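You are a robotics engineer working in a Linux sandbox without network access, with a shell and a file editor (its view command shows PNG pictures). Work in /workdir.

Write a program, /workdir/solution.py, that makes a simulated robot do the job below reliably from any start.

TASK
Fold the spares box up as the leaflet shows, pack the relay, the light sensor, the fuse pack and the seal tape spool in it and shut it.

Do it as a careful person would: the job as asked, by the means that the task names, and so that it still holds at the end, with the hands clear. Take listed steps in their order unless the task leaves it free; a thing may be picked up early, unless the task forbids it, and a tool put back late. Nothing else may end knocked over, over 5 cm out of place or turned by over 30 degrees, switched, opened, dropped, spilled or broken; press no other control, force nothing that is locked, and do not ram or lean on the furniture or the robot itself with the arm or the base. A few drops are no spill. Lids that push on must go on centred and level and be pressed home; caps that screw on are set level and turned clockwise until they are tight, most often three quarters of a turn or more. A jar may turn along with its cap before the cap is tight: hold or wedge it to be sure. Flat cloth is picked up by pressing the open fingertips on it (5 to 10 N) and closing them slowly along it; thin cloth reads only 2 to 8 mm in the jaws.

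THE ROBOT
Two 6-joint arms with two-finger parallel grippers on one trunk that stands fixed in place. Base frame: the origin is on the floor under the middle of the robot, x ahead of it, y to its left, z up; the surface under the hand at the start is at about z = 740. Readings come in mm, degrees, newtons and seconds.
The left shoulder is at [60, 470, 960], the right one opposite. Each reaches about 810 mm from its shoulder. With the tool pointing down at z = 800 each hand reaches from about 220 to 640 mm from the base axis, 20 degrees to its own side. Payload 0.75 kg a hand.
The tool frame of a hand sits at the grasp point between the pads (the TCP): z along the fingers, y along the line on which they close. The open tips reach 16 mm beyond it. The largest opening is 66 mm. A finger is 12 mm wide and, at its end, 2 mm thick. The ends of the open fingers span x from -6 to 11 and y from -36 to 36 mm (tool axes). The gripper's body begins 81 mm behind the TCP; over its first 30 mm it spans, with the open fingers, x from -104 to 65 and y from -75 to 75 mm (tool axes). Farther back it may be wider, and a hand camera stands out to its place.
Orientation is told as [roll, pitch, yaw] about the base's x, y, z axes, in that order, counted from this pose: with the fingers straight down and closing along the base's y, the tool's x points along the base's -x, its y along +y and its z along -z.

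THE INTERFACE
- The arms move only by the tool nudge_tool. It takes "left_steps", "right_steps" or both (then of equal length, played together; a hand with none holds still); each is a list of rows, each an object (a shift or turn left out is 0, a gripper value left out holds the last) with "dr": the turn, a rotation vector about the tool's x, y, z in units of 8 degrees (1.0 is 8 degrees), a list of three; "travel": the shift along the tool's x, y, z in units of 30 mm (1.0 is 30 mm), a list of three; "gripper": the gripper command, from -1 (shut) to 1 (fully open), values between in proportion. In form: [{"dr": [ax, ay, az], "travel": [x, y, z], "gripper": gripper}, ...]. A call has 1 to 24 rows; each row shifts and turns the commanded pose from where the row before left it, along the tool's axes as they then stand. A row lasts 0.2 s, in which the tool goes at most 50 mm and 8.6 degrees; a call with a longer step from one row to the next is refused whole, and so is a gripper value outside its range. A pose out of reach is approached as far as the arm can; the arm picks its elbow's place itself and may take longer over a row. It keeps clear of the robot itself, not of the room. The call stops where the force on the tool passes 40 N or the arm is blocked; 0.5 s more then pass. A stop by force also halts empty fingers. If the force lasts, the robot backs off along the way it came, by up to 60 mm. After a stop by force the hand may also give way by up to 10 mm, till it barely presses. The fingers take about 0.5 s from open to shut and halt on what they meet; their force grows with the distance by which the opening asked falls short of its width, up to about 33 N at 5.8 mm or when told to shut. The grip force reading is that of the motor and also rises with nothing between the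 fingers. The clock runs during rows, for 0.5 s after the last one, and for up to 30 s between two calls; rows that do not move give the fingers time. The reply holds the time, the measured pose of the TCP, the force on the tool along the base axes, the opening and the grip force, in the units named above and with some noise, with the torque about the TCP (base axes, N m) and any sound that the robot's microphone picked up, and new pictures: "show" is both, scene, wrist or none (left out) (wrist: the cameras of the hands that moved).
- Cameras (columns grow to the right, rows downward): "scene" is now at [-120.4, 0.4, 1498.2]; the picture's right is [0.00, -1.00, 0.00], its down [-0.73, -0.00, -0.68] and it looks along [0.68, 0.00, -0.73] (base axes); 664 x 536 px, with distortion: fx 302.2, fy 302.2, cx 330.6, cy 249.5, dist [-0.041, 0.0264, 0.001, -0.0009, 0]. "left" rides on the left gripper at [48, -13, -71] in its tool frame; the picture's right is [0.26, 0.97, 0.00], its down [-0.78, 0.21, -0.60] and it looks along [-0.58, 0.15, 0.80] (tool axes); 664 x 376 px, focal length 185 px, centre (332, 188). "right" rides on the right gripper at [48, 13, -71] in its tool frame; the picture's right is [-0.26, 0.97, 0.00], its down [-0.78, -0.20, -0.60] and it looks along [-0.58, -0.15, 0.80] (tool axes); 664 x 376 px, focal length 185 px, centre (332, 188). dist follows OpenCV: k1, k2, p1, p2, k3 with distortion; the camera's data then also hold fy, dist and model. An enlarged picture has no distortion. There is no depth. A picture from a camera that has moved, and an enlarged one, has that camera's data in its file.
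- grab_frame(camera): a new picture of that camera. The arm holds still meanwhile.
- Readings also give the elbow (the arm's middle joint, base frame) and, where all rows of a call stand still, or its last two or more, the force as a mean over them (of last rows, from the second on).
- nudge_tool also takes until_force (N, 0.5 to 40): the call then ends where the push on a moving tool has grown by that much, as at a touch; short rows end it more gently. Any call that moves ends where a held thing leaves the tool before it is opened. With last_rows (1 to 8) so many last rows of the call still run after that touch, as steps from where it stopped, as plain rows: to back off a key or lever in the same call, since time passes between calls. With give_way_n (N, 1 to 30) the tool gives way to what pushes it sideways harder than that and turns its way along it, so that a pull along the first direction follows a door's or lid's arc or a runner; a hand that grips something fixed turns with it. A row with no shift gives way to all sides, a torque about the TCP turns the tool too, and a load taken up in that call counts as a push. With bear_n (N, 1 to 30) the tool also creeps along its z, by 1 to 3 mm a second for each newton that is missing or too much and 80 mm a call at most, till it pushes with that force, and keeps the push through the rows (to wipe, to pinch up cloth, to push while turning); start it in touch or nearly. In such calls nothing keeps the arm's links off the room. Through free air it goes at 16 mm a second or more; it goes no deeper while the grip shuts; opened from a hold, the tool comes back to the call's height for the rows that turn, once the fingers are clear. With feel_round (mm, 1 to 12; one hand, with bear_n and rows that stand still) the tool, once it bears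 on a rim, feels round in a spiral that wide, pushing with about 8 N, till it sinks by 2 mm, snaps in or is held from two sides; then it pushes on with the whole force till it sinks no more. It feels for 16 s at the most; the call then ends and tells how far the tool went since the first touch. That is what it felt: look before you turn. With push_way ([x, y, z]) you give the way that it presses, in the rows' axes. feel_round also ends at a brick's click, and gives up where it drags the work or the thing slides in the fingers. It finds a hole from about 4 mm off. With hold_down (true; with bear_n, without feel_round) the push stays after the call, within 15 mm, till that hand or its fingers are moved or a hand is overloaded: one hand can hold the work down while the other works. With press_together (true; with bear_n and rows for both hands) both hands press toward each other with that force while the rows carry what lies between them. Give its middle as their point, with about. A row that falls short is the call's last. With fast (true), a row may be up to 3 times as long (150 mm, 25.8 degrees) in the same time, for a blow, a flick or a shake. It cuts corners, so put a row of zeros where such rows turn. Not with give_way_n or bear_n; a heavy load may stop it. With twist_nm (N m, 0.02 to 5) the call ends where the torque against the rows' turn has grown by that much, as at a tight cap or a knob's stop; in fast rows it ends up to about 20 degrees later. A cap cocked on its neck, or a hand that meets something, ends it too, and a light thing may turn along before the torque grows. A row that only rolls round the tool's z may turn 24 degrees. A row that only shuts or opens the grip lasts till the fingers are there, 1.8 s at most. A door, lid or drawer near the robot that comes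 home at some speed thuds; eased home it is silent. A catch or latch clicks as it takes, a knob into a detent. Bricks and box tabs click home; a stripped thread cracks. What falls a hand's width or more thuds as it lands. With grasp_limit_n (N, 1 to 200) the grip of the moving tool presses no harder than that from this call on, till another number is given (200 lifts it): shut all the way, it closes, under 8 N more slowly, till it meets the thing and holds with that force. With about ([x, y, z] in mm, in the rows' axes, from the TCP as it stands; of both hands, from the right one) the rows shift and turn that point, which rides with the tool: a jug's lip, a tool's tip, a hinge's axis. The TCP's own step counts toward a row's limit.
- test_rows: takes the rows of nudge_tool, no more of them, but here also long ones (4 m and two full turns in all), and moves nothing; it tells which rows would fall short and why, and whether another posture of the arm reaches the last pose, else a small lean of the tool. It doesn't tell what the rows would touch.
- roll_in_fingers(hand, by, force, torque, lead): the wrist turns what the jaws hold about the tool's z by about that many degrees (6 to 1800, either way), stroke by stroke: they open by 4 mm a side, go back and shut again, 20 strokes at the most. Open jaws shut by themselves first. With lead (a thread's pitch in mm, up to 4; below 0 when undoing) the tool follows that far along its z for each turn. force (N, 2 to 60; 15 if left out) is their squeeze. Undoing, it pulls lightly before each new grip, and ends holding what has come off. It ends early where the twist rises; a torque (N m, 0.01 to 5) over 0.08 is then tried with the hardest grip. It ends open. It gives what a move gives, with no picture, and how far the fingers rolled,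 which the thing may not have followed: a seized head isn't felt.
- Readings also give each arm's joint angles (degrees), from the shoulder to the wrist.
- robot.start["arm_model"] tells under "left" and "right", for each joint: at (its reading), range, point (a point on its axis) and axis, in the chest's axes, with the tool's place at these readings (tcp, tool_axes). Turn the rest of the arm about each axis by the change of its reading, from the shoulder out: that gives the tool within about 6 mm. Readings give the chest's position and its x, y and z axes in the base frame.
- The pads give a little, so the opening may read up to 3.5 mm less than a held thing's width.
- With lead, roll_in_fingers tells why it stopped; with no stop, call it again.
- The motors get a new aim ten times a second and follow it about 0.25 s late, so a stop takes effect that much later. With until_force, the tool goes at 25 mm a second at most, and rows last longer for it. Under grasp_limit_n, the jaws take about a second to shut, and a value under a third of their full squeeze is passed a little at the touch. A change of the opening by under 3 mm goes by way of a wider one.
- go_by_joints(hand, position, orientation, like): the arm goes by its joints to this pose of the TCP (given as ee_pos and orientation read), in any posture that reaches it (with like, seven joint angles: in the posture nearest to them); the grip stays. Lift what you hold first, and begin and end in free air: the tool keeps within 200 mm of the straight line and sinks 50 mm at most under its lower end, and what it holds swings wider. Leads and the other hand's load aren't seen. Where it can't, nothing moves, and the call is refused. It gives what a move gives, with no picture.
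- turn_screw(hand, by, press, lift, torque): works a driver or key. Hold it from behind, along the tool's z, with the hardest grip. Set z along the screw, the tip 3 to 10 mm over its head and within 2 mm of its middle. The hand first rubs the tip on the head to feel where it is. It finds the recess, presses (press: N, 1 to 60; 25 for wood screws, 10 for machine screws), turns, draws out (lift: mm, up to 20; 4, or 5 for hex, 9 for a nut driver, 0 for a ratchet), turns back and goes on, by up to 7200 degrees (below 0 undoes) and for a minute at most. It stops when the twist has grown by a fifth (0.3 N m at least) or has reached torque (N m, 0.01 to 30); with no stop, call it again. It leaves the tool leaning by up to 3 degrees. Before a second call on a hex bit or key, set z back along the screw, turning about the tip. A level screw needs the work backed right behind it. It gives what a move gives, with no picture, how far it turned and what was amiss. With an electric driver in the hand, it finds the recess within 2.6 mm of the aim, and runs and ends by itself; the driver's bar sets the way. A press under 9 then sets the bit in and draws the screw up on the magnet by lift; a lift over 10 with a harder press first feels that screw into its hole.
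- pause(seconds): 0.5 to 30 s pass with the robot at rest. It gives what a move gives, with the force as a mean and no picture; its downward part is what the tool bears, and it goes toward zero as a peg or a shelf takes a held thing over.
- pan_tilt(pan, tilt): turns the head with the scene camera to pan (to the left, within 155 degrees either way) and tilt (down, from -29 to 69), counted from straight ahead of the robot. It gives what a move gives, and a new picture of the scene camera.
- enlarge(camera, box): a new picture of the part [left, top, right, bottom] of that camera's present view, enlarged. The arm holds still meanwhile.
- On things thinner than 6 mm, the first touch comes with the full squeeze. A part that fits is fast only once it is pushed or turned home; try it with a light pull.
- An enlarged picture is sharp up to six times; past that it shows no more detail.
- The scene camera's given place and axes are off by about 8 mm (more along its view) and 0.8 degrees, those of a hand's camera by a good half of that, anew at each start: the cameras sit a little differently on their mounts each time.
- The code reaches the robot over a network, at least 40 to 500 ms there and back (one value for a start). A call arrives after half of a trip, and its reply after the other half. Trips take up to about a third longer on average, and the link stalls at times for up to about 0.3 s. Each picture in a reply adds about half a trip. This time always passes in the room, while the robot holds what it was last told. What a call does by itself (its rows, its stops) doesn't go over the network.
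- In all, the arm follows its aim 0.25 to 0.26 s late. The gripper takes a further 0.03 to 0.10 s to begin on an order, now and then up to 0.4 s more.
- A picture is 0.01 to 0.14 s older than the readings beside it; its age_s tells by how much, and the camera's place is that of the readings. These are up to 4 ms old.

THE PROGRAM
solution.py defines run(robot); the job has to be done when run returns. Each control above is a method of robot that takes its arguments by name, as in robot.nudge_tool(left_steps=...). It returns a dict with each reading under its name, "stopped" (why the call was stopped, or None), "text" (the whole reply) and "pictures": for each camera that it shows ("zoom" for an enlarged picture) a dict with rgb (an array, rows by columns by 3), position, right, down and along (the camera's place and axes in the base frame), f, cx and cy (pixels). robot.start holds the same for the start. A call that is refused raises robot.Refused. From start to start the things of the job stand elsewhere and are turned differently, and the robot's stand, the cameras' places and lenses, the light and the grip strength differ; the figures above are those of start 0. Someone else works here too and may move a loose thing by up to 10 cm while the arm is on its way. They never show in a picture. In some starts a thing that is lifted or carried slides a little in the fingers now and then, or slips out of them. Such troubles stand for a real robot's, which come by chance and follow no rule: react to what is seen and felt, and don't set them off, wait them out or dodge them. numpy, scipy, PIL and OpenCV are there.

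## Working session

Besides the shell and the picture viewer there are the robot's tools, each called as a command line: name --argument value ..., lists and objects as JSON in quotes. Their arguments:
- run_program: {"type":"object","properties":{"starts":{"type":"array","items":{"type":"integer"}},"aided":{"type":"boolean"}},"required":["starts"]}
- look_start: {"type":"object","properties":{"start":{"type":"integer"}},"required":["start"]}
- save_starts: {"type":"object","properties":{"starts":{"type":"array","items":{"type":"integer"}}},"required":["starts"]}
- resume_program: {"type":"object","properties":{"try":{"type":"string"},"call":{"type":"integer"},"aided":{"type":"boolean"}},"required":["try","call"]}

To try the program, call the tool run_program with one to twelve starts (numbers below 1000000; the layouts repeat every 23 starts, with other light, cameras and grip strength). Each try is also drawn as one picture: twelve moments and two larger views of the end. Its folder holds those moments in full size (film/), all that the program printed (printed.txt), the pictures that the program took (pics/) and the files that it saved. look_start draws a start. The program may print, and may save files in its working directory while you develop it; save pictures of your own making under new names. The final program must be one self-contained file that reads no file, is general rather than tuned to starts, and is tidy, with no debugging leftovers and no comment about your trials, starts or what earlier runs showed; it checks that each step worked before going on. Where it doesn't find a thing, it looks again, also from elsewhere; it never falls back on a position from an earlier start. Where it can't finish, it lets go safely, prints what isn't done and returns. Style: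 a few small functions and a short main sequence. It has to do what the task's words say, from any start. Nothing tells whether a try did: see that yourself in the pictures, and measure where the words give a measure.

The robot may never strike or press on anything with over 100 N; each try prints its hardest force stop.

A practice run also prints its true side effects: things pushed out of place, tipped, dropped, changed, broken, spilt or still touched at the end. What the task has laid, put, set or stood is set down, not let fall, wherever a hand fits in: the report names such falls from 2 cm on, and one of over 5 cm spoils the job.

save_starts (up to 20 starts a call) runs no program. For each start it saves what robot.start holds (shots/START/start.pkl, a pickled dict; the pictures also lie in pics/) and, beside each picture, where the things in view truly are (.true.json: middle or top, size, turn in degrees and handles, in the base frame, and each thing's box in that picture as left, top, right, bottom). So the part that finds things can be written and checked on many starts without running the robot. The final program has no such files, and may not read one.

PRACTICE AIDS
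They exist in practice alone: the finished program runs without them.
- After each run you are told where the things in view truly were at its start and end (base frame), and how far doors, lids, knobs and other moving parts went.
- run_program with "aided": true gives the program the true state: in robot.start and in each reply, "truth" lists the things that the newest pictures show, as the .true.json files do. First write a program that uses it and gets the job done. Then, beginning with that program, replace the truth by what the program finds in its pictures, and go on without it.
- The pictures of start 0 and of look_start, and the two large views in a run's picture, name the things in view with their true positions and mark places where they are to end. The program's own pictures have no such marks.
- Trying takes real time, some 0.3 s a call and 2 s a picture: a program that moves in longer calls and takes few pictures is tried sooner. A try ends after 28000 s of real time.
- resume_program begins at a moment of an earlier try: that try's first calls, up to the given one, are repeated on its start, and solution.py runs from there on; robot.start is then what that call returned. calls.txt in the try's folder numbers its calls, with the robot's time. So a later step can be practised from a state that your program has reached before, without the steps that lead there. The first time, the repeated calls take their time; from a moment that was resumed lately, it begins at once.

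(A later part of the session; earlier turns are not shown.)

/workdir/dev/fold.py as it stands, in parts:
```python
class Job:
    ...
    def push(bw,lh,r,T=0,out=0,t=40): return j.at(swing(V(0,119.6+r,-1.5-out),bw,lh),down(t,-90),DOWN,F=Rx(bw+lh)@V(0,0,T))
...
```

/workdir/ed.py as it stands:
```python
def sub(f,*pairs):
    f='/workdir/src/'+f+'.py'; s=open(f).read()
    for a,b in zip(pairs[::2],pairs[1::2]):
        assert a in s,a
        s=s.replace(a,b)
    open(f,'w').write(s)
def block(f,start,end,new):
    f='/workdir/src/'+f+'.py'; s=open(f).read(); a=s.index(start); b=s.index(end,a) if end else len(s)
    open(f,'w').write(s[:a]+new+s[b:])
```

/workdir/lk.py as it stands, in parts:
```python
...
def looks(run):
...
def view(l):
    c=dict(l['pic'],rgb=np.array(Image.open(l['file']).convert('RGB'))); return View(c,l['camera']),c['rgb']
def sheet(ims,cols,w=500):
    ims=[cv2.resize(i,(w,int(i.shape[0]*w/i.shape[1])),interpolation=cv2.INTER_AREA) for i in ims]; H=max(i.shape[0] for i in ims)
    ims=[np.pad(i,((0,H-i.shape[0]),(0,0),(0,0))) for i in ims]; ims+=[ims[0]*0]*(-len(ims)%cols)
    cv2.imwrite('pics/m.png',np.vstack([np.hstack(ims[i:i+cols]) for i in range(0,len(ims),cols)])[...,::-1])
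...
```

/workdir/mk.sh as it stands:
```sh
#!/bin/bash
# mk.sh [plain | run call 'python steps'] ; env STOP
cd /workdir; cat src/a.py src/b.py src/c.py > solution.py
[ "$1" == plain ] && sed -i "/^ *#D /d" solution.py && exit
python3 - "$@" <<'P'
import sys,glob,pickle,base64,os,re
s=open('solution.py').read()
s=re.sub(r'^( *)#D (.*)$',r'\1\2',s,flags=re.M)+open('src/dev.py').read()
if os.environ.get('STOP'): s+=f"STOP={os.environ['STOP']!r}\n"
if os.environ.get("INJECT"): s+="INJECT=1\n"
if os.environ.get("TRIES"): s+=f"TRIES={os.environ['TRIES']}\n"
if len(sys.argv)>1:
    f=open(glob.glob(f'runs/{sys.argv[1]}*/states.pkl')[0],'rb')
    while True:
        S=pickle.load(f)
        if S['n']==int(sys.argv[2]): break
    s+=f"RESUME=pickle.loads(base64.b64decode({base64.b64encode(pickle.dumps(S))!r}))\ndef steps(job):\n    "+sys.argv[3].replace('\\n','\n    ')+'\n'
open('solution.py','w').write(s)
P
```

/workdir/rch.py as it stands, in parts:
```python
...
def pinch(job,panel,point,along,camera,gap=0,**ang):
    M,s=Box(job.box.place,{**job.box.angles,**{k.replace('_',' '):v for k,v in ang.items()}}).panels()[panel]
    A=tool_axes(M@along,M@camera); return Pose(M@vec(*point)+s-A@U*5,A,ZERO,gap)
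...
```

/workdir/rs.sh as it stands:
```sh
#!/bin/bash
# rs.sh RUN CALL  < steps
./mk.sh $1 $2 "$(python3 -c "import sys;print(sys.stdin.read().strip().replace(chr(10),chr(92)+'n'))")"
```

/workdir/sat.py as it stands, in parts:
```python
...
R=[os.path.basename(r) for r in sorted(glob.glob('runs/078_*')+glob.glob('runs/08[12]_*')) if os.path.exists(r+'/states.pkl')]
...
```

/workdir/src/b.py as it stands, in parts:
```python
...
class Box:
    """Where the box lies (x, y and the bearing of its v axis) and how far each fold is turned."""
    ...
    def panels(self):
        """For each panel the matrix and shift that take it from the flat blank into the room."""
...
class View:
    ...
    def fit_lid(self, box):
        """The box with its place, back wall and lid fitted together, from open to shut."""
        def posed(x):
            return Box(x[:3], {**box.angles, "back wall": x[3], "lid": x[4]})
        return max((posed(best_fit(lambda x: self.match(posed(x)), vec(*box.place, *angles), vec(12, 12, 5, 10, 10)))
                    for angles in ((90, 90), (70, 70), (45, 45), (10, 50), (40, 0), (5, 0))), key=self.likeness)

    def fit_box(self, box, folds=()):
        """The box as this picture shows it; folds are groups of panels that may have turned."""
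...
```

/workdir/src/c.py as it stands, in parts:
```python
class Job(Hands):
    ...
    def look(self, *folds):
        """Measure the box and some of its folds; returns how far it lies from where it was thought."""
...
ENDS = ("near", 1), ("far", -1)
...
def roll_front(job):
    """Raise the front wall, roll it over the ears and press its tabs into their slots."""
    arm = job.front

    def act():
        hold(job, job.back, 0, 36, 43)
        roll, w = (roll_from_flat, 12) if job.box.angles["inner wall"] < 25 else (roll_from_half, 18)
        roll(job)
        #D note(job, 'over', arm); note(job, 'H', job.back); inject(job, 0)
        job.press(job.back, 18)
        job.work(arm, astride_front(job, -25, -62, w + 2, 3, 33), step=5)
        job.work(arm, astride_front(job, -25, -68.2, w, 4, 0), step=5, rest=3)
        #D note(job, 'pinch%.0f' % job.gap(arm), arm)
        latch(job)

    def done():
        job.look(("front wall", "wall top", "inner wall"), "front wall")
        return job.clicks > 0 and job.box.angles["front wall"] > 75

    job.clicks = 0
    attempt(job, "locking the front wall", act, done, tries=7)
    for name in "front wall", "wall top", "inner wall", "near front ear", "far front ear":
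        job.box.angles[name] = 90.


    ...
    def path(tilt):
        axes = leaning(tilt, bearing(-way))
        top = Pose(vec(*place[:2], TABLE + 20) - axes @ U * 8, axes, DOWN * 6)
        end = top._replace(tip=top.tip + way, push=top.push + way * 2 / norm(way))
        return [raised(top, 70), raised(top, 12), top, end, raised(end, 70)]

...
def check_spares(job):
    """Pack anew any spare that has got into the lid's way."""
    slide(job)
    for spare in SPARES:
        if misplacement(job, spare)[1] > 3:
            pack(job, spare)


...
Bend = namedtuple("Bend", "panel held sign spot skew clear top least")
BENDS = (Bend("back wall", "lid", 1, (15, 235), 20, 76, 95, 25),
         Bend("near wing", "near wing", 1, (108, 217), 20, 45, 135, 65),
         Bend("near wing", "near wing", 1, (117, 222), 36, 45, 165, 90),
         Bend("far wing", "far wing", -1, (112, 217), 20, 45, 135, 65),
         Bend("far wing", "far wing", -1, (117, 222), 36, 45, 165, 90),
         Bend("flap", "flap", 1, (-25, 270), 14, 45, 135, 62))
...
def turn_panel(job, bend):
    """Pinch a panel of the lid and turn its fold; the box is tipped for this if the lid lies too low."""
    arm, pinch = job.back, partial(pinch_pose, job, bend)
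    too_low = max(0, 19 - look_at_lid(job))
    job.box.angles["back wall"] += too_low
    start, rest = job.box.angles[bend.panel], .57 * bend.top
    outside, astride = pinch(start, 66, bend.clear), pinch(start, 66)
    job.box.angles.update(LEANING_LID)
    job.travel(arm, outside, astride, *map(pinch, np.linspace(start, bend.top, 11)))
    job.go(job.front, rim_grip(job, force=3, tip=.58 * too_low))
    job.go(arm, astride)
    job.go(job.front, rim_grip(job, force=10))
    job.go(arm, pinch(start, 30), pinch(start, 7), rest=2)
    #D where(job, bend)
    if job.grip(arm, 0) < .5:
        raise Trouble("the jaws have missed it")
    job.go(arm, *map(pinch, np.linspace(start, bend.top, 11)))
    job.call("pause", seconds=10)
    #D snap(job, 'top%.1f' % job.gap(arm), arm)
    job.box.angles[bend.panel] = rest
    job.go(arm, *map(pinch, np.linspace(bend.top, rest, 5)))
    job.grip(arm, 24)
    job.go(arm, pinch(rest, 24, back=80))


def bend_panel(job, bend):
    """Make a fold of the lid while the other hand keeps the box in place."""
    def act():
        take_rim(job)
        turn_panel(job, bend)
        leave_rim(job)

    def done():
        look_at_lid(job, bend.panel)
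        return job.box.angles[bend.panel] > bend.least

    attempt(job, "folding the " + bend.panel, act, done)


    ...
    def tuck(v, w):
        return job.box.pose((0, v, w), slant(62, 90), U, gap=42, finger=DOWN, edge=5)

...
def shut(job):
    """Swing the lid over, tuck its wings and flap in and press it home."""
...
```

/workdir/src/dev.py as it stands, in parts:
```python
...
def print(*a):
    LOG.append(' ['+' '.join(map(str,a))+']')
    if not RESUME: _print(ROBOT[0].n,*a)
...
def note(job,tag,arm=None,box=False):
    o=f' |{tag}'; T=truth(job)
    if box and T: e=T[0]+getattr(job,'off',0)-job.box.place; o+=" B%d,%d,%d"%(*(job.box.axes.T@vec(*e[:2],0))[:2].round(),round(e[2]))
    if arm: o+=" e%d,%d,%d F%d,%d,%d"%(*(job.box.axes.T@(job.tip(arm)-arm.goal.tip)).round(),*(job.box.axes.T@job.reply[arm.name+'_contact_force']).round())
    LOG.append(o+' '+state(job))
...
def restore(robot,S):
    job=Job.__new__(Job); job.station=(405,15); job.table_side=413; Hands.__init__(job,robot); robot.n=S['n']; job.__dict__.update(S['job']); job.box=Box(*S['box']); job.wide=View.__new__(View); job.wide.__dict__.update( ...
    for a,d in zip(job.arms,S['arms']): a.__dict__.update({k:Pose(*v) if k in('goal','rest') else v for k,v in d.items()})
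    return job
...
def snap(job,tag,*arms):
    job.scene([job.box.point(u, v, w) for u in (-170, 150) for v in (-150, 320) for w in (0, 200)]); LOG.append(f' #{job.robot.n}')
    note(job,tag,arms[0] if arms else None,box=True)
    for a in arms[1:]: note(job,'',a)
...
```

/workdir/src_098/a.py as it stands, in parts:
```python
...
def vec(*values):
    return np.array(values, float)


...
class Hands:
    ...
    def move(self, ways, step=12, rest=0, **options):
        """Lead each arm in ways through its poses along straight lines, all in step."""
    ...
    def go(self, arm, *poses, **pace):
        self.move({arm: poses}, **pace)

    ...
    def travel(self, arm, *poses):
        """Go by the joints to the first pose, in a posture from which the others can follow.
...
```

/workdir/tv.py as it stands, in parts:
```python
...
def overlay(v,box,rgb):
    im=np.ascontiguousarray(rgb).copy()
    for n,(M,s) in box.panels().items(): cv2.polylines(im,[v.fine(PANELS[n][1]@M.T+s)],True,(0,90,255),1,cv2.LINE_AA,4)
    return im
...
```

```bash
cd /workdir && cat src/a.py
```

```text
"""Fold the spares box, pack the four spares in it and shut it.

Lengths are in mm, angles in degrees, forces in newtons. Box coordinates start under the middle
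of the box's floor: u runs towards the robot, v towards the lid and w upwards.
"""
from collections import namedtuple
from functools import partial
from itertools import cycle, product

import cv2
import numpy as np
from scipy.ndimage import map_coordinates
from scipy.optimize import least_squares, minimize
from scipy.spatial.transform import Rotation


class Trouble(Exception):
    """A move or a check went wrong; the step can be tried again."""


class Refusal(Trouble):
    """The robot would not make a move, and stands as before."""


class Unfinished(Exception):
    """A step has used up its tries."""


# ---------------------------------------------------------------- geometry

def vec(*values):
    return np.array(values, float)


TABLE = 740.0
ZERO, U, V, UP, DOWN = vec(0, 0, 0), vec(1, 0, 0), vec(0, 1, 0), vec(0, 0, 1), vec(0, 0, -1)
norm = np.linalg.norm


def turn(axis, angle=1.0):
    """Matrix of the turn about an axis, or of a rotation vector."""
    return cv2.Rodrigues(np.radians(axis * angle))[0]


def turn_vector(matrix):
    return Rotation.from_matrix(matrix).as_rotvec(degrees=True)


def wrap(angle):
    return (angle + 180) % 360 - 180


def bearing(direction):
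    return np.degrees(np.arctan2(direction[1], direction[0]))


def slant(tilt, towards):
    """The direction that leans from straight down by tilt towards a bearing."""
    return turn(UP, towards) @ turn(V, -tilt) @ DOWN


def tool_axes(z, x):
    """Tool axes with the fingers along z and the camera as nearly towards x as can be."""
    x = x - z * (x @ z)
    x = x / norm(x)
    return np.stack([x, np.cross(z, x), z], 1)


def leaning(tilt, towards):
    """Tool axes for leaning fingers that close level, with the camera underneath."""
    return tool_axes(slant(tilt, towards), turn(UP, towards) @ -U)


# The point between the fingertips, the tool's axes, the force to exert and the jaws' opening.
Pose = namedtuple("Pose", "tip axes push gap", defaults=(ZERO, 0.0))


def raised(pose, height):
    return pose._replace(tip=pose.tip + UP * height, push=ZERO)


def between(a, b, t):
    """The pose a share t of the way from a to b; the opening changes in steps of over 3 mm."""
    steps = max(1, int(abs(b.gap - a.gap) / 3.3))
    return Pose(a.tip + (b.tip - a.tip) * t, a.axes @ turn(turn_vector(a.axes.T @ b.axes), t),
                a.push + (b.push - a.push) * t, a.gap + (b.gap - a.gap) * round(steps * t) / steps)


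def rows_between(a, b, step):
    """Number of rows that keeps shift, turn and change of force gentle."""
    turning = norm(turn_vector(a.axes.T @ b.axes)) / 6 + norm(b.push - a.push) / 4.5
    return int(np.ceil(max(1, norm(b.tip - a.tip) / step, turning) - 1e-6))


# ---------------------------------------------------------------- arms

class Arm:
    """Kinematics of one arm, with the sag, friction and give of its soft joints."""

    LOW, HIGH = vec(-175, -104, 2, -175, -105, -175), vec(175, 70, 178, 175, 126, 175)
    GIVE = vec(.9, .3, .3, 1.5, .5, 4) / 1000     # degrees per N mm
    UPPER, FORE, HAND = vec(59.55, 0, 300), 300, 216
    TIP = vec(0, 0, 16)                           # fingertips, from the robot's grasp point
    UPRIGHT = np.diag([-1., 1, -1])
    # The outermost points of the gripper's body, its camera and the wrist, from the fingertips.
    HULL = vec((15, 75, -112), (-15, 75, -112), (15, -75, -112), (-15, -75, -112), (-104, 0, -116), (65, 0, -100),
               (40, 0, -216), (-40, 0, -216), (0, 40, -216), (0, -40, -216))

    def __init__(self, name, side):
        self.name, self.side = name, side
        self.shoulder = vec(60, 470 * side, 960)
        self.signs = vec(-1, 1, 1, -1, 1, -1) if side > 0 else np.ones(6)
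        self.rest = Pose(vec(330, 260 * side, 1090), self.UPRIGHT)
        self.errors = np.zeros(15)   # joint offsets, camera shift, camera turn, base shift
        self.goal = self.rest
        self.joints = self.heading = self.command = None
        self.loaded = False

    def chain(self, q):
        """Points on the joints' axes, those axes, the tip and the tool's axes."""
        base = turn(UP, q[0])
        upper = base @ turn(V, q[1])
        fore = upper @ turn(V, q[2])
        twist = fore @ turn(UP, q[3])
        tool = twist @ turn(V, q[4]) @ turn(UP, q[5])
        elbow = self.shoulder + upper @ self.UPPER
        wrist = elbow + fore[:, 2] * self.FORE
        return (np.array([self.shoulder, self.shoulder, elbow, wrist, wrist, wrist]),
                np.array([UP, base[:, 1], base[:, 1], fore[:, 2], twist[:, 1], tool[:, 2]]),
                wrist + tool[:, 2] * self.HAND, tool)

    def jacobian(self, q):
        points, axes, tip, _ = self.chain(q)
        return np.hstack([np.cross(axes, tip - points), axes]).T

    def true_place(self, q, errors=None):
        """Where tip and tool axes really are when the joints read q."""
        errors = self.errors if errors is None else errors
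        tip, axes = self.chain(q + errors[:6])[2:]
        return tip + errors[12:], axes

    def camera(self, q, mount, errors=None):
        """Where the hand's camera really is, and its axes, from its nominal place on the tool."""
        errors = self.errors if errors is None else errors
        tip, axes = self.true_place(q, errors)
        return tip + axes @ (mount[0] + errors[6:9]), axes @ turn(errors[9:12]) @ mount[1]

    def postures(self, pose):
        """Both sets of joint readings that give a pose; none if it is out of reach."""
        wrist = pose.tip - self.errors[12:] - pose.axes[:, 2] * self.HAND - self.shoulder
        a, b, d = norm(self.UPPER), self.FORE, norm(wrist)
        if d >= a + b:
            return []
        pan, slope = bearing(wrist), np.degrees(np.arccos(wrist[2] / d))
        upper = slope - np.degrees(np.arccos((a * a + d * d - b * b) / (2 * a * d))
                                   + np.arctan2(self.UPPER[0], self.UPPER[2]))
        fore = slope + np.degrees(np.arccos((b * b + d * d - a * a) / (2 * b * d)))
        m = (turn(UP, pan) @ turn(V, fore)).T @ pose.axes
        twist, roll = bearing(m[:, 2]), bearing((-m[2, 0], m[2, 1]))
        bend = np.degrees(np.arccos(np.clip(m[2, 2], -1, 1)))
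        return [vec(pan, upper, fore - upper, *wrap(q)) - self.errors[:6]
                for q in (vec(twist, bend, roll), vec(twist + 180, -bend, roll + 180))]

    def margin(self, q):
        """Degrees to the nearest joint limit or to a straight wrist."""
        return min((q - self.LOW).min(), (self.HIGH - q).min(), abs(q[4]) - 5)

    def nearest(self, pose, q):
        return min(self.postures(pose), key=lambda p: np.abs(p - q).sum(), default=None)

    def plan(self, poses):
        """The margin left along a path, and the posture to start it in."""
        path = list(poses[:1])
        for a, b in zip(poses, poses[1:]):
            n = rows_between(a._replace(push=ZERO), b._replace(push=ZERO), 40)
            path += [between(a, b, (i + 1) / n) for i in range(n)]
        best = -90, None
        for flipped, first in enumerate(self.postures(path[0])):
            q, room = first, 15
            for pose in path:
                before, q = q, self.nearest(pose, q)
                if q is None:
                    return -90, None
                room = min(room, self.margin(q), 35 - np.abs(q - before).max())
            if room - 3 * flipped > best[0]:
                best = room - 3 * flipped, first
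        return best

    def lag(self, q):
        """How far the joints come to rest from their command, through weight and friction."""
        _, axes, _, tool = self.chain(q)
        upper, fore = np.sin(np.radians([q[1] + 11.2, q[1] + q[2]]))
        hand = axes @ np.cross(tool[:, 2], DOWN)
        sag = vec(0, .63 * upper + .78 * fore + .22 * hand[1], .59 * fore + .2 * hand[1],
                  .4 * hand[3], .4 * hand[4], 0)
        return sag - vec(.2, .4 + .5 * upper, .47, .18, .17, .24) * self.heading

    def aim_at(self, q, pose):
        """Note and return the command (grasp point, axes) under which the arm settles at q."""
        give = self.GIVE * (self.jacobian(q)[:3].T @ pose.push)
        tip, axes = self.chain(q - self.lag(q) + give)[2:]
        self.joints, self.goal, self.command = q, pose, (tip - axes @ self.TIP, axes)
        return self.command

    def row_to(self, pose):
        """The next row of nudge_tool."""
        q = self.nearest(pose, self.joints)
        if q is None or (q < self.LOW).any() or (q > self.HIGH).any():
            raise Trouble(f"the {self.name} arm does not reach")
        self.heading = np.clip(self.heading + (q - self.joints) / .12, -1, 1)
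        (point, axes), gap = self.command, self.goal.gap
        new_point, new_axes = self.aim_at(q, pose)
        row = {"travel": list(axes.T @ (new_point - point) / 30),
               "dr": list(turn_vector(axes.T @ new_axes) / 8)}
        return row if pose.gap == gap else dict(row, gripper=pose.gap / 33 - 1)

    def read(self, reply):
        """The joint readings, sharpened by the reading of the tool's pose."""
        axes = Rotation.from_euler("xyz", reply[self.name + "_orientation"], degrees=True)
        axes = axes.as_matrix() @ self.UPRIGHT
        tip = reply[self.name + "_ee_pos"] + axes @ self.TIP
        q = np.delete(reply[self.name + "_joint angles"], 2) * self.signs
        weights = vec(1, 1, 1, 150, 150, 150)
        for _ in range(2):
            now, now_axes = self.chain(q)[2:]
            miss = np.r_[tip - now, np.radians(turn_vector(axes @ now_axes.T))] * weights
            jac = np.radians(self.jacobian(q)) * weights[:, None]
            q = q + np.linalg.solve(jac.T @ jac + .05 * np.eye(6), jac.T @ miss)
        return q

    def restart(self, reply):
        """Take the command to be where the arm now stands, as the robot does after a stop."""
        self.joints, self.heading = self.read(reply), np.zeros(6)
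        tip, axes = self.chain(self.joints)[2:]
        self.command = tip - axes @ self.TIP, axes
        self.goal = Pose(*self.true_place(self.joints), ZERO, self.goal.gap)


class Hands:
    """Moves the two arms and keeps the robot's latest readings."""

    def __init__(self, robot):
        self.robot, self.reply = robot, robot.start
        self.arms = Arm("left", 1), Arm("right", -1)
        self.clicks = 0
        for arm in self.arms:
            arm.goal = arm.goal._replace(gap=66)
            arm.restart(self.reply)

    def call(self, control, **arguments):
        try:
            self.reply = getattr(self.robot, control)(**arguments)
        except self.robot.Refused as why:
            raise Refusal(f"refused: {why}") from why
        self.clicks += self.reply["text"].count("click")
        if self.reply["stopped"]:
            raise Trouble(self.reply["stopped"].split(" (the readings")[0])

    def other(self, arm):
        return self.arms[arm is self.arms[0]]

    def tip(self, arm):
        return arm.true_place(arm.read(self.reply))[0]

    def gap(self, arm):
        return self.reply[arm.name + "_finger_gap"]

    def move(self, ways, step=12, rest=0, **options):
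        """Lead each arm in ways through its poses along straight lines, all in step."""
        rows = {arm: [] for arm in ways}
        for poses in zip(*ways.values()):
            n = max(rows_between(arm.goal, pose, step) for arm, pose in zip(ways, poses))
            for arm, pose in zip(ways, poses):
                start = arm.goal
                rows[arm] += [arm.row_to(between(start, pose, (i + 1) / n)) for i in range(n)]
        rows = {arm.name + "_steps": steps + [{}] * rest for arm, steps in rows.items()}
        for i in range(0, max(map(len, rows.values())), 24):
            self.call("nudge_tool", **options, **{name: steps[i:i + 24] for name, steps in rows.items()})

    def go(self, arm, *poses, **pace):
        self.move({arm: poses}, **pace)

    def grip(self, arm, gap):
        """Set the jaws' opening and return what they then measure."""
        if gap != arm.goal.gap:
            self.go(arm, arm.goal._replace(gap=gap), rest=3)
        return self.gap(arm)

    def lift(self, arm, height=80):
        self.go(arm, raised(arm.goal, 0), raised(arm.goal, height), step=20)

    def travel(self, arm, *poses):
        """Go by the joints to the first pose, in a posture from which the others can follow.

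        Where that would swing the hand low, it goes by way of its resting place.
        """
        room, q = arm.plan(poses)
        if room < 0:
            raise Trouble(f"the {arm.name} arm does not reach")
        heights = [arm.chain(joints)[2][2] for joints in np.linspace(arm.joints, q, 12)]
        if min(heights) < min(heights[0] - 15, heights[-1] - 15, TABLE + 100):
            self.swing(arm, arm.rest, arm.plan([arm.rest])[1])
        self.swing(arm, poses[0], q)
        self.grip(arm, poses[0].gap)

    def swing(self, arm, pose, q):
        arm.heading = np.clip((q - arm.joints) / 2, -1, 1)
        point, axes = arm.aim_at(q, pose._replace(gap=arm.goal.gap))
        angles = Rotation.from_matrix(axes @ arm.UPRIGHT).as_euler("xyz", degrees=True)
        self.call("go_by_joints", hand=arm.name, position=list(point), orientation=list(angles),
                  like=list(np.insert(q * arm.signs, 2, 0)))

    def hover(self, arm, *poses, height=80):
        self.travel(arm, raised(poses[0], height), *poses)

    def part(self):
        """Draw the hands some way towards their resting places, so that each has room to turn."""
        ways = {}
        for arm in self.arms:
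            way = arm.rest.tip - arm.goal.tip
            pose = arm.goal._replace(tip=arm.goal.tip + way * 60 / max(norm(way), 60))
            q = arm.nearest(pose, arm.joints)
            if q is not None and arm.margin(q) > 2 and np.abs(q - arm.joints).max() < 40:
                ways[arm] = [pose]
        if ways:
            self.move(ways, step=20)

    def park(self):
        """Take both hands, the higher one first, out of the scene camera's way."""
        if norm(self.arms[0].goal.tip - self.arms[1].goal.tip) < 200:
            self.part()
        for arm in sorted(self.arms, key=lambda arm: -arm.goal.tip[2]):
            if norm(arm.goal.tip - arm.rest.tip) > 1:
                self.travel(arm, arm.rest._replace(gap=arm.goal.gap))

    def press(self, arm, force):
        """Push down harder or softer till the hand reads that force."""
        for _ in range(5):
            missing = force - self.reply[arm.name + "_contact_force"][2]
            if abs(missing) < 1.5:
                break
            self.go(arm, arm.goal._replace(push=arm.goal.push + DOWN * min(missing, 2 + missing / 2)), rest=1)

    def work(self, arm, *poses, **pace):
        """Move one hand while the other, which holds the box down, braces against its push."""
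        holder = self.other(arm)
        braced = [holder.goal._replace(push=vec(*-pose.push[:2] / 2, holder.goal.push[2]))
                  for pose in poses]
        self.move({arm: poses, holder: braced}, **pace)

    def trace(self, arm, poses, step, most):
        """Work through poses one by one, learning the push that keeps the tip on them."""
        extra = ZERO
        for pose in poses:
            push = pose.push + extra
            push = push * min(1, most / (norm(push) + 1e-6))
            self.work(arm, pose._replace(push=push), step=step)
            jac = arm.jacobian(arm.joints)[:3]
            softness = np.radians(jac * arm.GIVE) @ jac.T + .3 * np.eye(3)
            more = .7 * np.linalg.solve(softness, pose.tip - self.tip(arm))
            extra = push - pose.push + more * min(1, 4 / (norm(more) + 1e-6))

    def recover(self):
        for _ in range(3):
            try:
                self.let_go()
                return self.park()
            except Trouble as why:
                print(f"letting go: {why}")
        raise Unfinished("getting the hands clear")

    def let_go(self):
        """After trouble: set down what is carried, open pinching jaws and rise clear."""
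        for arm in self.arms:
            arm.restart(self.reply)
        for arm in self.arms:
            if self.gap(arm) > 1.5:
                if arm.loaded:
                    self.set_down(arm)
                gap = min(66, self.gap(arm) + (12 if arm.loaded else 36))
                self.go(arm, arm.goal._replace(gap=gap), rest=3, grasp_limit_n=200)
            arm.loaded = False
            if arm.goal.tip[2] < TABLE + 100:
                self.lift(arm, TABLE + 110 - arm.goal.tip[2])

    def set_down(self, arm):
        """Lower the hand till what it carries touches something."""
        way = arm.goal.axes.T @ DOWN * (arm.goal.tip[2] - TABLE - 4) / 24 / 30
        self.reply = self.robot.nudge_tool(until_force=8, **{arm.name + "_steps": [{"travel": list(way)}] * 24})
        arm.restart(self.reply)
```

```bash
cd /workdir && sed -n '/^def lid_push\|^def shut\|^def swing/,/^def stays_shut/p' src_098/c.py | head -90; ls runs/118_start3/pics | tail -40 | tr '\n' ' '
```

```text
def lid_push(box, wall, lid, radius=100, force=0):
    """The pose of the finger behind the lid when the back wall and the lid are turned up."""
    return box.pose(on_lid(vec(0, 119.6 + radius, -1.5), wall, lid), slant(40, -90),
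                    push=turn(U, wall + lid) @ UP * force)


def swing_lid(job):
    """Push the lid up and most of the way over while the other hand keeps the box in place."""
    arm, front = job.back, job.front
    take_rim(job)
    push = partial(lid_push, job.box)
    job.hover(arm, push(7, 0, 195), push(20, 0, 118), push(90, 0), push(90, 90))
    job.go(arm, push(7, 0, 195), push(7, 0, 118), push(20, 0, 118))
    job.go(arm, push(40, 0, 120, 1), push(60, 0, 118, 1), push(80, 0, 110, 1), push(90, 0, force=2))
    job.go(arm, push(90, 15, force=3), *[push(90, lid, force=2) for lid in (30, 45, 57)], step=8)
    #D note(job, 'over', arm, True)
    job.grip(front, 22)
    clear = rim_grip(job, gap=22, back=50)
    job.go(front, clear, clear._replace(tip=clear.tip + job.box.axes @ vec(0, -70, 10)), step=10)
    job.box.angles.update({"back wall": 90., "lid": 55.})


def tuck_flap(job):
    """With one finger against the front wall, push the flap in over it with the other as the lid sinks."""
    arm, front, push = job.back, job.front, partial(lid_push, job.box)

    def tuck(v, w):
        return job.box.pose((0, v, w), slant(62, 90), U, gap=42, finger=DOWN, edge=5)

    job.travel(front, tuck(-150, 90), tuck(-115, 45), tuck(-69, 45), tuck(-69, 25))
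    job.look("lid")
    job.move({arm: [push(90, 70, force=2)], front: [tuck(-115, 45)]}, step=8)
    #D note(job, 'ready', arm, True)
    job.go(front, tuck(-85, 45), tuck(-69, 45), step=5)
    #D note(job, 'in', front, True)
    job.move({arm: [push(88, 81, force=4)], front: [tuck(-69, 25)]}, step=4, rest=2)
    #D note(job, 'down', arm, True); note(job, 'F', front)
    if job.tip(arm)[2] > push(90, 75).tip[2]:
        raise Trouble("the lid does not go down")
    job.move({arm: [push(88, 85, force=4)], front: [tuck(-100, 27)]}, step=5)
    #D note(job, 'out', arm, True)
    job.go(arm, push(90, 90, force=4), push(90, 90, force=8), step=5, rest=10)
    #D note(job, 'shut', arm, True)
    job.go(front, tuck(-140, 100), step=20)
    job.lift(arm, 90)


def look_at_lid(job):
    """Measure the lid, which may be shut or have sprung back; returns whether it is shut."""
    job.call("pause", seconds=12)
    view = job.scene([job.box.point(u, v, w) for u in (-170, 150) for v in (-170, 260) for w in (0, 130)])
    job.box = view.fit_lid(job.box)
    job.look("flap")
    angles = job.box.angles
    return angles["back wall"] + angles["lid"] > 170 and angles["flap"] > 55


def press_shut(job):
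    """Press the lid's front edge and the top of the front wall down flat."""
    def top(w, force=0):
        return job.box.pose((0, -65, w), DOWN, -V, DOWN * force, edge=5)

    job.approach(job.front, lambda: [top(62), top(52)], height=40)
    job.go(job.front, top(62), top(54, 2), top(52, 18), step=6, rest=10)
    #D note(job, 'home', job.front, True)
    job.lift(job.front)


def shut(job):
    """Swing the lid over, tuck its wings and flap in and press it home."""
    def act():
        swing_lid(job)
        tuck_flap(job)

    attempt(job, "shutting the lid", act, partial(look_at_lid, job))
    attempt(job, "pressing the lid home", partial(press_shut, job), partial(look_at_lid, job), placed=False)


# ---------------------------------------------------------------- the job

def folding_y(job):
    """A y for the box at which its front strip, and if possible its lid, are clear of the spares."""
    view, way = job.overview(), job.front.side
    places = [view.find(spare) for spare in SPARES]
    ys = [place[1] * way for place in places if place is not None and abs(place[0] - 405) < 150]
    least, most = [y + 322 for y in ys if y < 0], [y - 232 for y in ys if y > 0]
    return way * np.clip(min([max([15] + least)] + most), -20, 50)


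def fold_tray(job):
692_zoom.json 692_zoom.png 707_zoom.json 707_zoom.png 719_zoom.json 719_zoom.png 720_zoom.json 720_zoom.png 723_zoom.json 723_zoom.png 730_zoom.json 730_zoom.png 732_zoom.json 732_zoom.png 748_zoom.json 748_zoom.png 759_zoom.json 759_zoom.png 760_zoom.json 760_zoom.png 763_zoom.json 763_zoom.png 779_zoom.json 779_zoom.png 790_zoom.json 790_zoom.png 791_zoom.json 791_zoom.png 794_zoom.json 794_zoom.png 801_zoom.json 801_zoom.png 803_zoom.json 803_zoom.png 819_zoom.json 819_zoom.png 830_zoom.json 830_zoom.png 831_zoom.json 831_zoom.png 
```

```bash
cd /workdir && cat lk.py; grep -o 'ERR\[[^]]*\]' runs/118_start6/log.txt | head -20 | tr '\n' ' '; sed -n '1,/packing relay/p' runs/118_start6/log.txt | cut -c1-260
```

```text
import sys,glob,pickle
from tv import *
from PIL import Image
def looks(run):
    d=glob.glob(f'runs/{run}' if run[-1]=='/' else f'runs/{run}*')[0]; f=open(d+'/looks.pkl','rb'); L=[]
    while True:
        try: L.append(pickle.load(f))
        except EOFError: break
    pics={}
    for p in glob.glob(d+'/pics/*zoom.json'):
        j=json.load(open(p)); pics.setdefault((round(j['f']),round(j['cx']),round(j['cy']),j['age_s']),p[:-4]+'png')
    for l in L:
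        c=l['pic']; l['file']=pics.get((round(c['f']),round(c['cx']),round(c['cy']),c['age_s']))
    return [l for l in L if l['file']]
def view(l):
    c=dict(l['pic'],rgb=np.array(Image.open(l['file']).convert('RGB'))); return View(c,l['camera']),c['rgb']
def sheet(ims,cols,w=500):
    ims=[cv2.resize(i,(w,int(i.shape[0]*w/i.shape[1])),interpolation=cv2.INTER_AREA) for i in ims]; H=max(i.shape[0] for i in ims)
    ims=[np.pad(i,((0,H-i.shape[0]),(0,0),(0,0))) for i in ims]; ims+=[ims[0]*0]*(-len(ims)%cols)
    cv2.imwrite('pics/m.png',np.vstack([np.hstack(ims[i:i+cols]) for i in range(0,len(ims),cols)])[...,::-1])
if __name__=='__main__':
    L=looks(sys.argv[1]); ims=[]; lo,hi=eval(sys.argv[2])
    for l in L:
        if lo<=l['n']<=hi:
            v,rgb=view(l); b=Box(*l['after']); im=overlay(v,b,rgb); cv2.putText(im,f"{l['n']} {v.agreement(b):.2f}",(5,20),0,.7,(255,0,0),2); ims.append(im)
    sheet(ims,int(sys.argv[3]),int(sys.argv[4]))
ERR[-1.7 0.7 1.3] ERR[-1.6 0.5 1.3] ERR[-1.3 0.5 1.3] ERR[-3.2 1.3 1.4] ERR[-3.5 0.7 1. ] ERR[-4.2 2.4 1. ] ERR[-4.7 -2.9 0.9] ERR[-3.3 0.4 1.4] ERR[-5. -1.5 0.8] ERR[-3. 0.7 -0.1] ERR[-4.1 -0.1 0.3] ERR[-4.6 -1.3 0.2] ERR[-3.5 0.6 0.8] ERR[-2.7 -0.1 1.6] ERR[-5.1 -2.4 0.3] ERR[-2.1 -0.3 0.4] ERR[-3. -0.7 0.7] ERR[-4.7 -1.9 1.4] ERR[-2.6 -0.2 1. ] ERR[-3.5 -0.3 1.2] 0 finding blank: 18/18 18/18 [ 437.1 -129.7 -114.6] off[-1.9 -4.7 -0.6] edge222,366
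65 folding far side: |w-0.3 e1,2,0 F-13,1,6 |up e0,4,-4 F-15,2,-2 fs:18 moved5 fbe:-29 ffe:-31 fs:91
97 folding near side:
97 sliding box: |w0.2 e-3,0,0 F12,-2,11 fs:90 |up e-5,-1,4 F13,-2,-1 ns:26 nbe:-43 nfe:-42 ns:95
141 turning in near front ear:
141 sliding box: nfe:98
174 turning in far front ear: ffe:96
199 turning in near back ear: ffe:91 nbe:98
223 turning in far back ear: nfe:92
245 raising front wall: moved5 fw:18
265 locking front wall: |over e-3,-1,1 F-1,2,5 fbe:96 fw:88 iw:43 ns:91 wt:92 |H e-1,0,-1 F3,4,28 |pinch24 e8,4,-8 F-3,6,-1 iw:109 nfe:90 wt:48 |loose23.9/6 e4,-3,-6 F1,-1,0 iw:110 tilt1 |top e3,2,-8 F0,2,33 tilt1 |open e3,2,-8 F-1,2,32 ffe:89 iw:99 wt:53 ERR[
330 packing relay: take[ 77.8 -217.7]g26 d4j-7
```

```bash
cd /workdir && sed -n '/locking front/,/folding back/p' runs/118_start6/log.txt | cut -c250-700 | head -1; sed -n '/packing relay/,/folding back/p' runs/118_start6/log.txt; cat > /tmp/ov.py <<'P'
import sys; sys.path.insert(0,'/workdir')
from lk import *
L=looks('118_start6'); ims=[]
l=[l for l in L if l['n']>=500 and l['truth']][0]
print(l['n'],l['after'][0],l['truth'][0]+l['off'],{k:round(v) for k,v in l['after'][1].items()},l['truth'][1])
v,rgb=view(l); b=Box(*l['after']); t=Box(l['truth'][0]+l['off'],{**b.angles,**{k:a for k,a in l['truth'][1].items() if k in b.angles}})
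sheet([overlay(v,b,rgb),overlay(v,t,rgb)],2,800)
P
python3 /tmp/ov.py
```

```text
 wt:53 ERR[-1.7 0.7 1.3] iw?52/66 moved15 fw:50 iw:66 [locking the front wall: not yet] ERR[-1.6 0.5 1.3] ERR[-1.3 0.5 1.3] |over e-1,-3,-3 F-1,2,3 fw:86 iw:91 |H e-1,0,-1 F1,1,26 |pinch8 e4,0,-5 F-1,3,0 fw:90 iw:111 wt:69 |loose8.8/6 e3,-2,-5 F-3,2,-1 heard: click, click |top e1,1,0 F1,4,35 iw:86 wt:95 |open e1,1,0 F1,3,35 wt?89/94 moved4
330 packing relay: take[ 77.8 -217.7]g26 d4j-7
344 packing light sensor: take[ -86.3 -261.6]g29 d2j-13
359 packing fuse pack: take[-232.9 435.7]g31 moved8 d8j-10
375 packing seal tape spool: take[-124.6 401.9]g47 d2j-12
391 folding back wall:
518 [395.4 -85.2 -91.5] [396.1 -85.7 -91.6] {'floor': 0, 'front wall': 90, 'wall top': 90, 'inner wall': 90, 'back wall': 41, 'lid': -5, 'flap': 0, 'near side': 86, 'near front ear': 90, 'near back ear': 99, 'near wing': 96, 'far side': 84, 'far front ear': 90, 'far back ear': 96, 'far wing': 78} {'flap': -1.8, 'near wing': 93.2, 'lid': -1.7, 'far wing': 77.1, 'near back ear': 92.4, 'back wall': 38.7, 'far back ear': 90.0, 'near side': 89.0, 'wall top': 86.8, 'far side': 90.2}
```

View /workdir/pics/m.png

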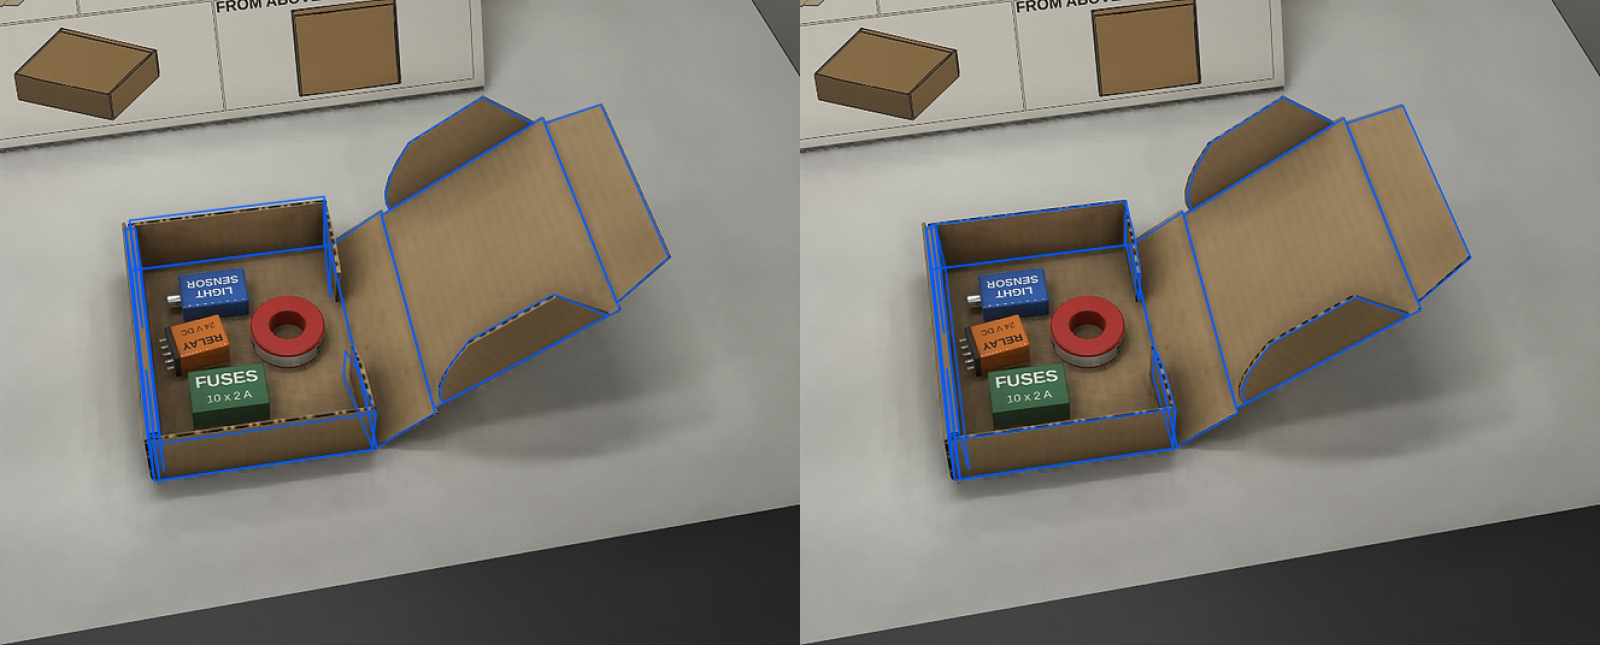

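```bash
cd /workdir && cat > /tmp/ov.py <<'P'
import sys; sys.path.insert(0,'/workdir')
from lk import *
from multiprocessing import Pool
np.set_printoptions(precision=1,suppress=True,linewidth=200)
def one(l):
    v,rgb=view(l); b=Box(*l['after']); T=l['truth']; t=Box(T[0]+l['off'],{**b.angles,**{k:a for k,a in T[1].items() if k in b.angles}})
    c=Box(b.place,{**b.angles,**dict.fromkeys(('near side','far side','near back ear','far back ear'),90.)})
    c1=v.fit_box(c); c2=v.fit_box(v.fit_lid(c))
    def W(x):
        p=vec(-82,225,1.5); (M,s),(N,tt)=x.panels()['lid'],t.panels()['lid']; return M.T@(N@p+tt-M@p-s)
    return np.r_[b.place-t.place,c1.place-t.place,c2.place-t.place,W(c2)]
for r in '3','6','18','2021','1009':
    L=[l for l in looks(f'118_start{r}/') if l['truth'] and 25<l['after'][1]['back wall']<50 and 'lid' in l['truth'][1] and 'back wall' in l['truth'][1] and l['after'][1]['lid']<10][::2][:10]
    with Pool(4) as p: R=np.array(p.map(one,L))
    print(r,len(R),R.mean(0),'\n     ',R.std(0))
P
nproc; time python3 /tmp/ov.py
```

```text
2
3 5 [-1.7  0.3 -0.6 -0.6  0.4 -0.3 -0.4  0.2 -0.5  1.3  0.4 -0.4] 
      [0.4 0.1 0.3 0.3 0.3 0.3 0.2 0.2 0.3 0.9 0.4 0.7]
6 6 [-1.   0.4  0.4 -0.5  0.4  0.2 -0.3  0.7  0.4  0.9  0.9 -0.7] 
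      [1.5 0.3 0.4 0.5 0.3 0.5 0.3 0.2 0.3 1.1 0.3 0.4]
18 4 [-2.1  0.2  0.1 -1.1  0.2  0.4 -0.9 -0.1  0.1 -1.2 -0.   0. ] 
      [1.7 0.3 0.1 0.3 0.4 0.4 0.1 0.3 0.2 0.8 0.4 0.4]
2021 5 [-3.8 -0.3  0.6 -1.5 -0.2  0.  -1.2  0.2  0.4  0.1  0.6 -0.8] 
      [0.6 0.2 0.3 0.3 0.2 0.2 0.3 0.2 0.3 1.  0.5 0.4]
1009 4 [-3.2 -0.4  0.6 -1.2 -0.5  0.1 -1.   0.1  0.4  0.4  0.6 -1.2] 
      [0.4 0.3 0.3 0.2 0.4 0.4 0.3 0.3 0.3 1.2 0.4 0.9]
real	0m27.446s
user	0m49.660s
sys	0m0.493s
```

```bash
cd /workdir && cp -r src src_118 && python3 - <<'P'
from ed import *
sub('c','''    for name in "front wall", "wall top", "inner wall", "near front ear", "far front ear":
        job.box.angles[name] = 90.
''','''    ends = [f"{end} {name}" for end, _ in ENDS for name in ("side", "front ear", "back ear")]
    job.box.angles.update(dict.fromkeys(["front wall", "wall top", "inner wall"] + ends, 90.))
''',
'''         Bend("near wing", "near wing", 1, (108, 217), 20, 45, 135, 65),''','''         Bend("near wing", "near wing", 1, (112, 217), 20, 45, 135, 65),''',
'''    outside, astride = pinch(start, 66, bend.clear), pinch(start, 66)
''','''    outside, (astride, *closing) = pinch(start, 66, bend.clear), (pinch(start, gap) for gap in (66, 30, 7))
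''',
'''    job.go(arm, pinch(start, 30), pinch(start, 7), rest=2)
''','''    job.go(arm, *closing, rest=2)
''',
'''    """Make a fold of the lid while the other hand keeps the box in place."""
    def act():''','''    """Make a fold of the lid while the other hand keeps the box in place; each try asks a degree less."""
    least = count(bend.least, -1)

    def act():''',
'''job.box.angles[bend.panel] > bend.least''','''job.box.angles[bend.panel] > next(least)''',
'''    job.travel(front, tuck(-150, 90), tuck(-115, 45), tuck(-69, 45), tuck(-69, 25))
    job.look("lid")
    job.move({arm: [push(90, 70, force=2)], front: [tuck(-115, 45)]}, step=8)
    #D note(job, 'ready', arm, True)
    job.go(front, tuck(-85, 45), tuck(-69, 45), step=5)
''','''    job.travel(front, tuck(-150, 90), tuck(-115, 41), tuck(-69, 41), tuck(-69, 25))
    job.look("lid")
    job.move({arm: [push(90, 69, force=2)], front: [tuck(-115, 41)]}, step=8)
    #D snap(job, 'ready', arm, front)
    job.go(front, tuck(-85, 41), tuck(-69, 41), tuck(-69, 33), step=5)
''',
'''    #D note(job, 'in', front, True)
''','''    #D snap(job, 'in', front)
''')
sub('a','from itertools import cycle, product','from itertools import count, cycle, product')
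sub('dev','''    for a,d in zip(job.arms,S['arms'])''','''    if job.box.angles['inner wall']>80: job.box.angles.update({f'{e} {n}':90. for e in('near','far') for n in('side','back ear')})
    for a,d in zip(job.arms,S['arms'])''')
P
./rs.sh 118_start6 488 <<'P'
for bend in BENDS[3:]: bend_panel(job, bend)
job.station = 425, 10, 30
check_spares(job)
shut(job)
P
```

```text
(no output)
```

resume_program --try "118_start6" --call 488 --aided true

```text
start 6: the program ran to its end; ended at 1137 s after 154 calls; force stops 0; side effects: none; picture: runs/119_start6/film.png
truly, at the start (base frame, mm): spares box middle [439.0, -125.0, 741.0], turned 156.0 degrees; relay middle [328.0, 253.0, 750.0], turned 129.0 degrees; spares box inside top [439.0, -127.0, 743.0], turned 156.0 degrees; light sensor middle [509.0, 300.0, 749.0], turned 53.0 degrees; fuse pack middle [642.0, -409.0, 749.0], turned -171.0 degrees; seal tape spool middle [527.0, -374.0, 748.0], turned -13.0 degrees; spares box back wall middle [400.0, -213.0, 741.0], turned to -0.0 degrees (shut 90.0, open 0.0); spares box left back ear middle [501.0, -258.0, 741.0], turned to 0.0 degrees (shut 90.0, open 0.0); spares box lid middle [363.0, -295.0, 741.0], turned to -0.0 degrees (shut 90.0, open 0.0); spares box left lid wing middle [453.0, -339.0, 741.0], turned to 0.0 degrees (shut 90.0, open 0.0); spares box left side middle [540.0, -171.0, 741.0], turned to 0.0 degrees (shut 90.0, open 0.0); spares box right back ear middle [300.0, -167.0, 741.0], turned to 0.0 degrees (shut 90.0, open 0.0); spares box right lid wing middle [270.0, -257.0, 741.0], turned to 0.0 degrees (shut 90.0, open 0.0); spares box right side middle [339.0, -80.0, 741.0], turned to 0.0 degrees (shut 90.0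, open 0.0); spares box lid flap middle [327.0, -374.0, 741.0], turned to 0.0 degrees (shut 90.0, open 0.0); spares box front wall middle [479.0, -38.0, 741.0], turned to -0.0 degrees (shut 90.0, open 0.0)
truly, at the end (base frame, mm): spares box middle [422.0, 7.0, 741.0], turned 180.0 degrees; relay middle [425.0, 44.0, 753.0], turned 97.0 degrees; spares box inside top [422.0, 5.0, 743.0], turned 180.0 degrees; light sensor middle [467.0, 28.0, 752.0], turned 91.0 degrees; seal tape spool middle [428.0, -21.0, 751.0], turned 74.0 degrees; spares box wall top middle [422.0, 76.0, 789.0], turned to 93.1 degrees (shut 90.0, open 0.0); spares box right front ear middle [365.0, 76.0, 766.0], turned to 89.6 degrees (shut 90.0, open 0.0); spares box right back ear middle [362.0, -61.0, 766.0], turned to 90.6 degrees (shut 90.0, open 0.0); spares box front wall middle [422.0, 79.0, 766.0], turned to 89.4 degrees (shut 90.0, open 0.0); spares box lid flap middle [422.0, 67.0, 768.0], turned to 86.5 degrees (shut 90.0, open 0.0); spares box inner wall middle [422.0, 72.0, 765.0], turned to 86.0 degrees (shut 90.0, open 0.0); spares box back wall middle [422.0, -65.0, 766.0], turned to 87.5 degrees (shut 90.0, open 0.0); spares box lid middle [422.0, 0.0, 789.0], turned to 93.2 degrees (shut 90.0, open 0.0); spares box left back ear middle [481.0, -61.0, 765.0], turned to 90.7 degrees (shut 90.0, open 0.0); spares box right lid wing middle [341.0, 3.0, 771.0], turned to 93.1 degrees (shut 90.0, open 0.0); spares box right side middle [335.0, 8.0, 766.0], turned to 89.8 degrees (shut 90.0, open 0.0)
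truly, parts that move: spares box back wall turns from 90 (shut) to 0 (open) degrees: -0 at the start, -0.9 to 90.6 on the way, 87.5 at the end; spares box left back ear turns from 90 (shut) to 0 (open) degrees: 0 at the start, -56.3 to 163.9 on the way, 90.7 at the end; spares box lid turns from 90 (shut) to 0 (open) degrees: -0 at the start, -5.6 to 93.6 on the way, 93.2 at the end; spares box left lid wing turns from 90 (shut) to 0 (open) degrees: 0 at the start, -0.3 to 157.1 on the way, 93.7 at the end; spares box left side turns from 90 (shut) to 0 (open) degrees: 0 at the start, 0 to 155.2 on the way, 90.1 at the end; spares box right back ear turns from 90 (shut) to 0 (open) degrees: 0 at the start, -76.1 to 166.9 on the way, 90.6 at the end; spares box right lid wing turns from 90 (shut) to 0 (open) degrees: 0 at the start, 0 to 157.3 on the way, 93.1 at the end; spares box right side turns from 90 (shut) to 0 (open) degrees: 0 at the start, 0 to 160.1 on the way, 89.8 at the end
488 folding far wing: lid33,0 W1,1,1 W1,0,1 iw:93 P-111,215,-1 #508 |top2.1 B0,2,-1 e1,1,1 F-2,-1,-1 fw:134 fl:-7 li:-3 fw:77 fl:-2 li:-1 lid33,0 =77
518 folding far wing: lid35,-2 W1,1,0 W1,0,1 bw:35 P-88,222,34 #537 |top3.6 B0,2,-1 e-1,6,-3 F-2,1,1 fw:157 fl:-18 li:-6 fw:94 fl:-0 li:-1 wt:86 lid35,-1 =94
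547 folding flap:
547 sliding box: |held B-1,2,0 e1,0,-1 F1,-1,2 iw:95 |there B2,5,-1 e2,3,0 F2,0,6 |open B2,5,-1 e2,1,-1 F0,0,2 |up B2,5,-1 e1,-1,0 F0,0,-2 moved5 lid36,-1 W1,1,0 W1,0,1 P-23,268,1 #576 |top1.6 B-1,1,-1 e-1,2,-1 F2,3,3 fl:135 li:1 fl:78 li:-1 wt:84 lid32,2 =77
586 sliding box: |held B0,2,0 e1,0,-1 F0,0,4 |there B3,4,-1 e3,2,1 F0,0,4 iw:96 |open B3,4,-1 e2,1,-2 F0,0,0 |up B3,4,-1 e1,1,-1 F1,0,-1 d56j-18 d7j-10 d8j-8 d9j-18
600 shutting lid: |over B1,5,-2 e0,2,-2 F2,4,1 li:39 |wings B2,1,-2 e0,0,-1 F2,3,1 bw:91 li:56 #620 |ready B1,0,-1 e0,1,-3 F3,3,1 li:69 | e0,-2,-1 F1,-1,1 #622 |in B1,3,-1 e-4,-4,-2 F1,-2,2 fl:107 li:74 |down B1,6,0 e0,1,-6 F3,3,3 fl:103 li:85 |F e-2,-5,-5 F1,-3,-1 |out B1,6,0 e0,2,-8 F2,4,2 fl:89 li:90 |shut B1,6,0 e0,2,-7 F1,4,9 li:92 ERR[ 0.4 -4.6 -0.2] fl?77/88 bw:87 fbe:91 nbe:91 lid105,76 =77
633 pressing lid home: ERR[ 0.4 -4.6 -0.2] |home B0,-5,0 e0,-1,-3 F0,0,25 fl:85 iw:86 wt:94 fl?67/86 fl:86 lid88,91 =67
642 calls 1135 s
```

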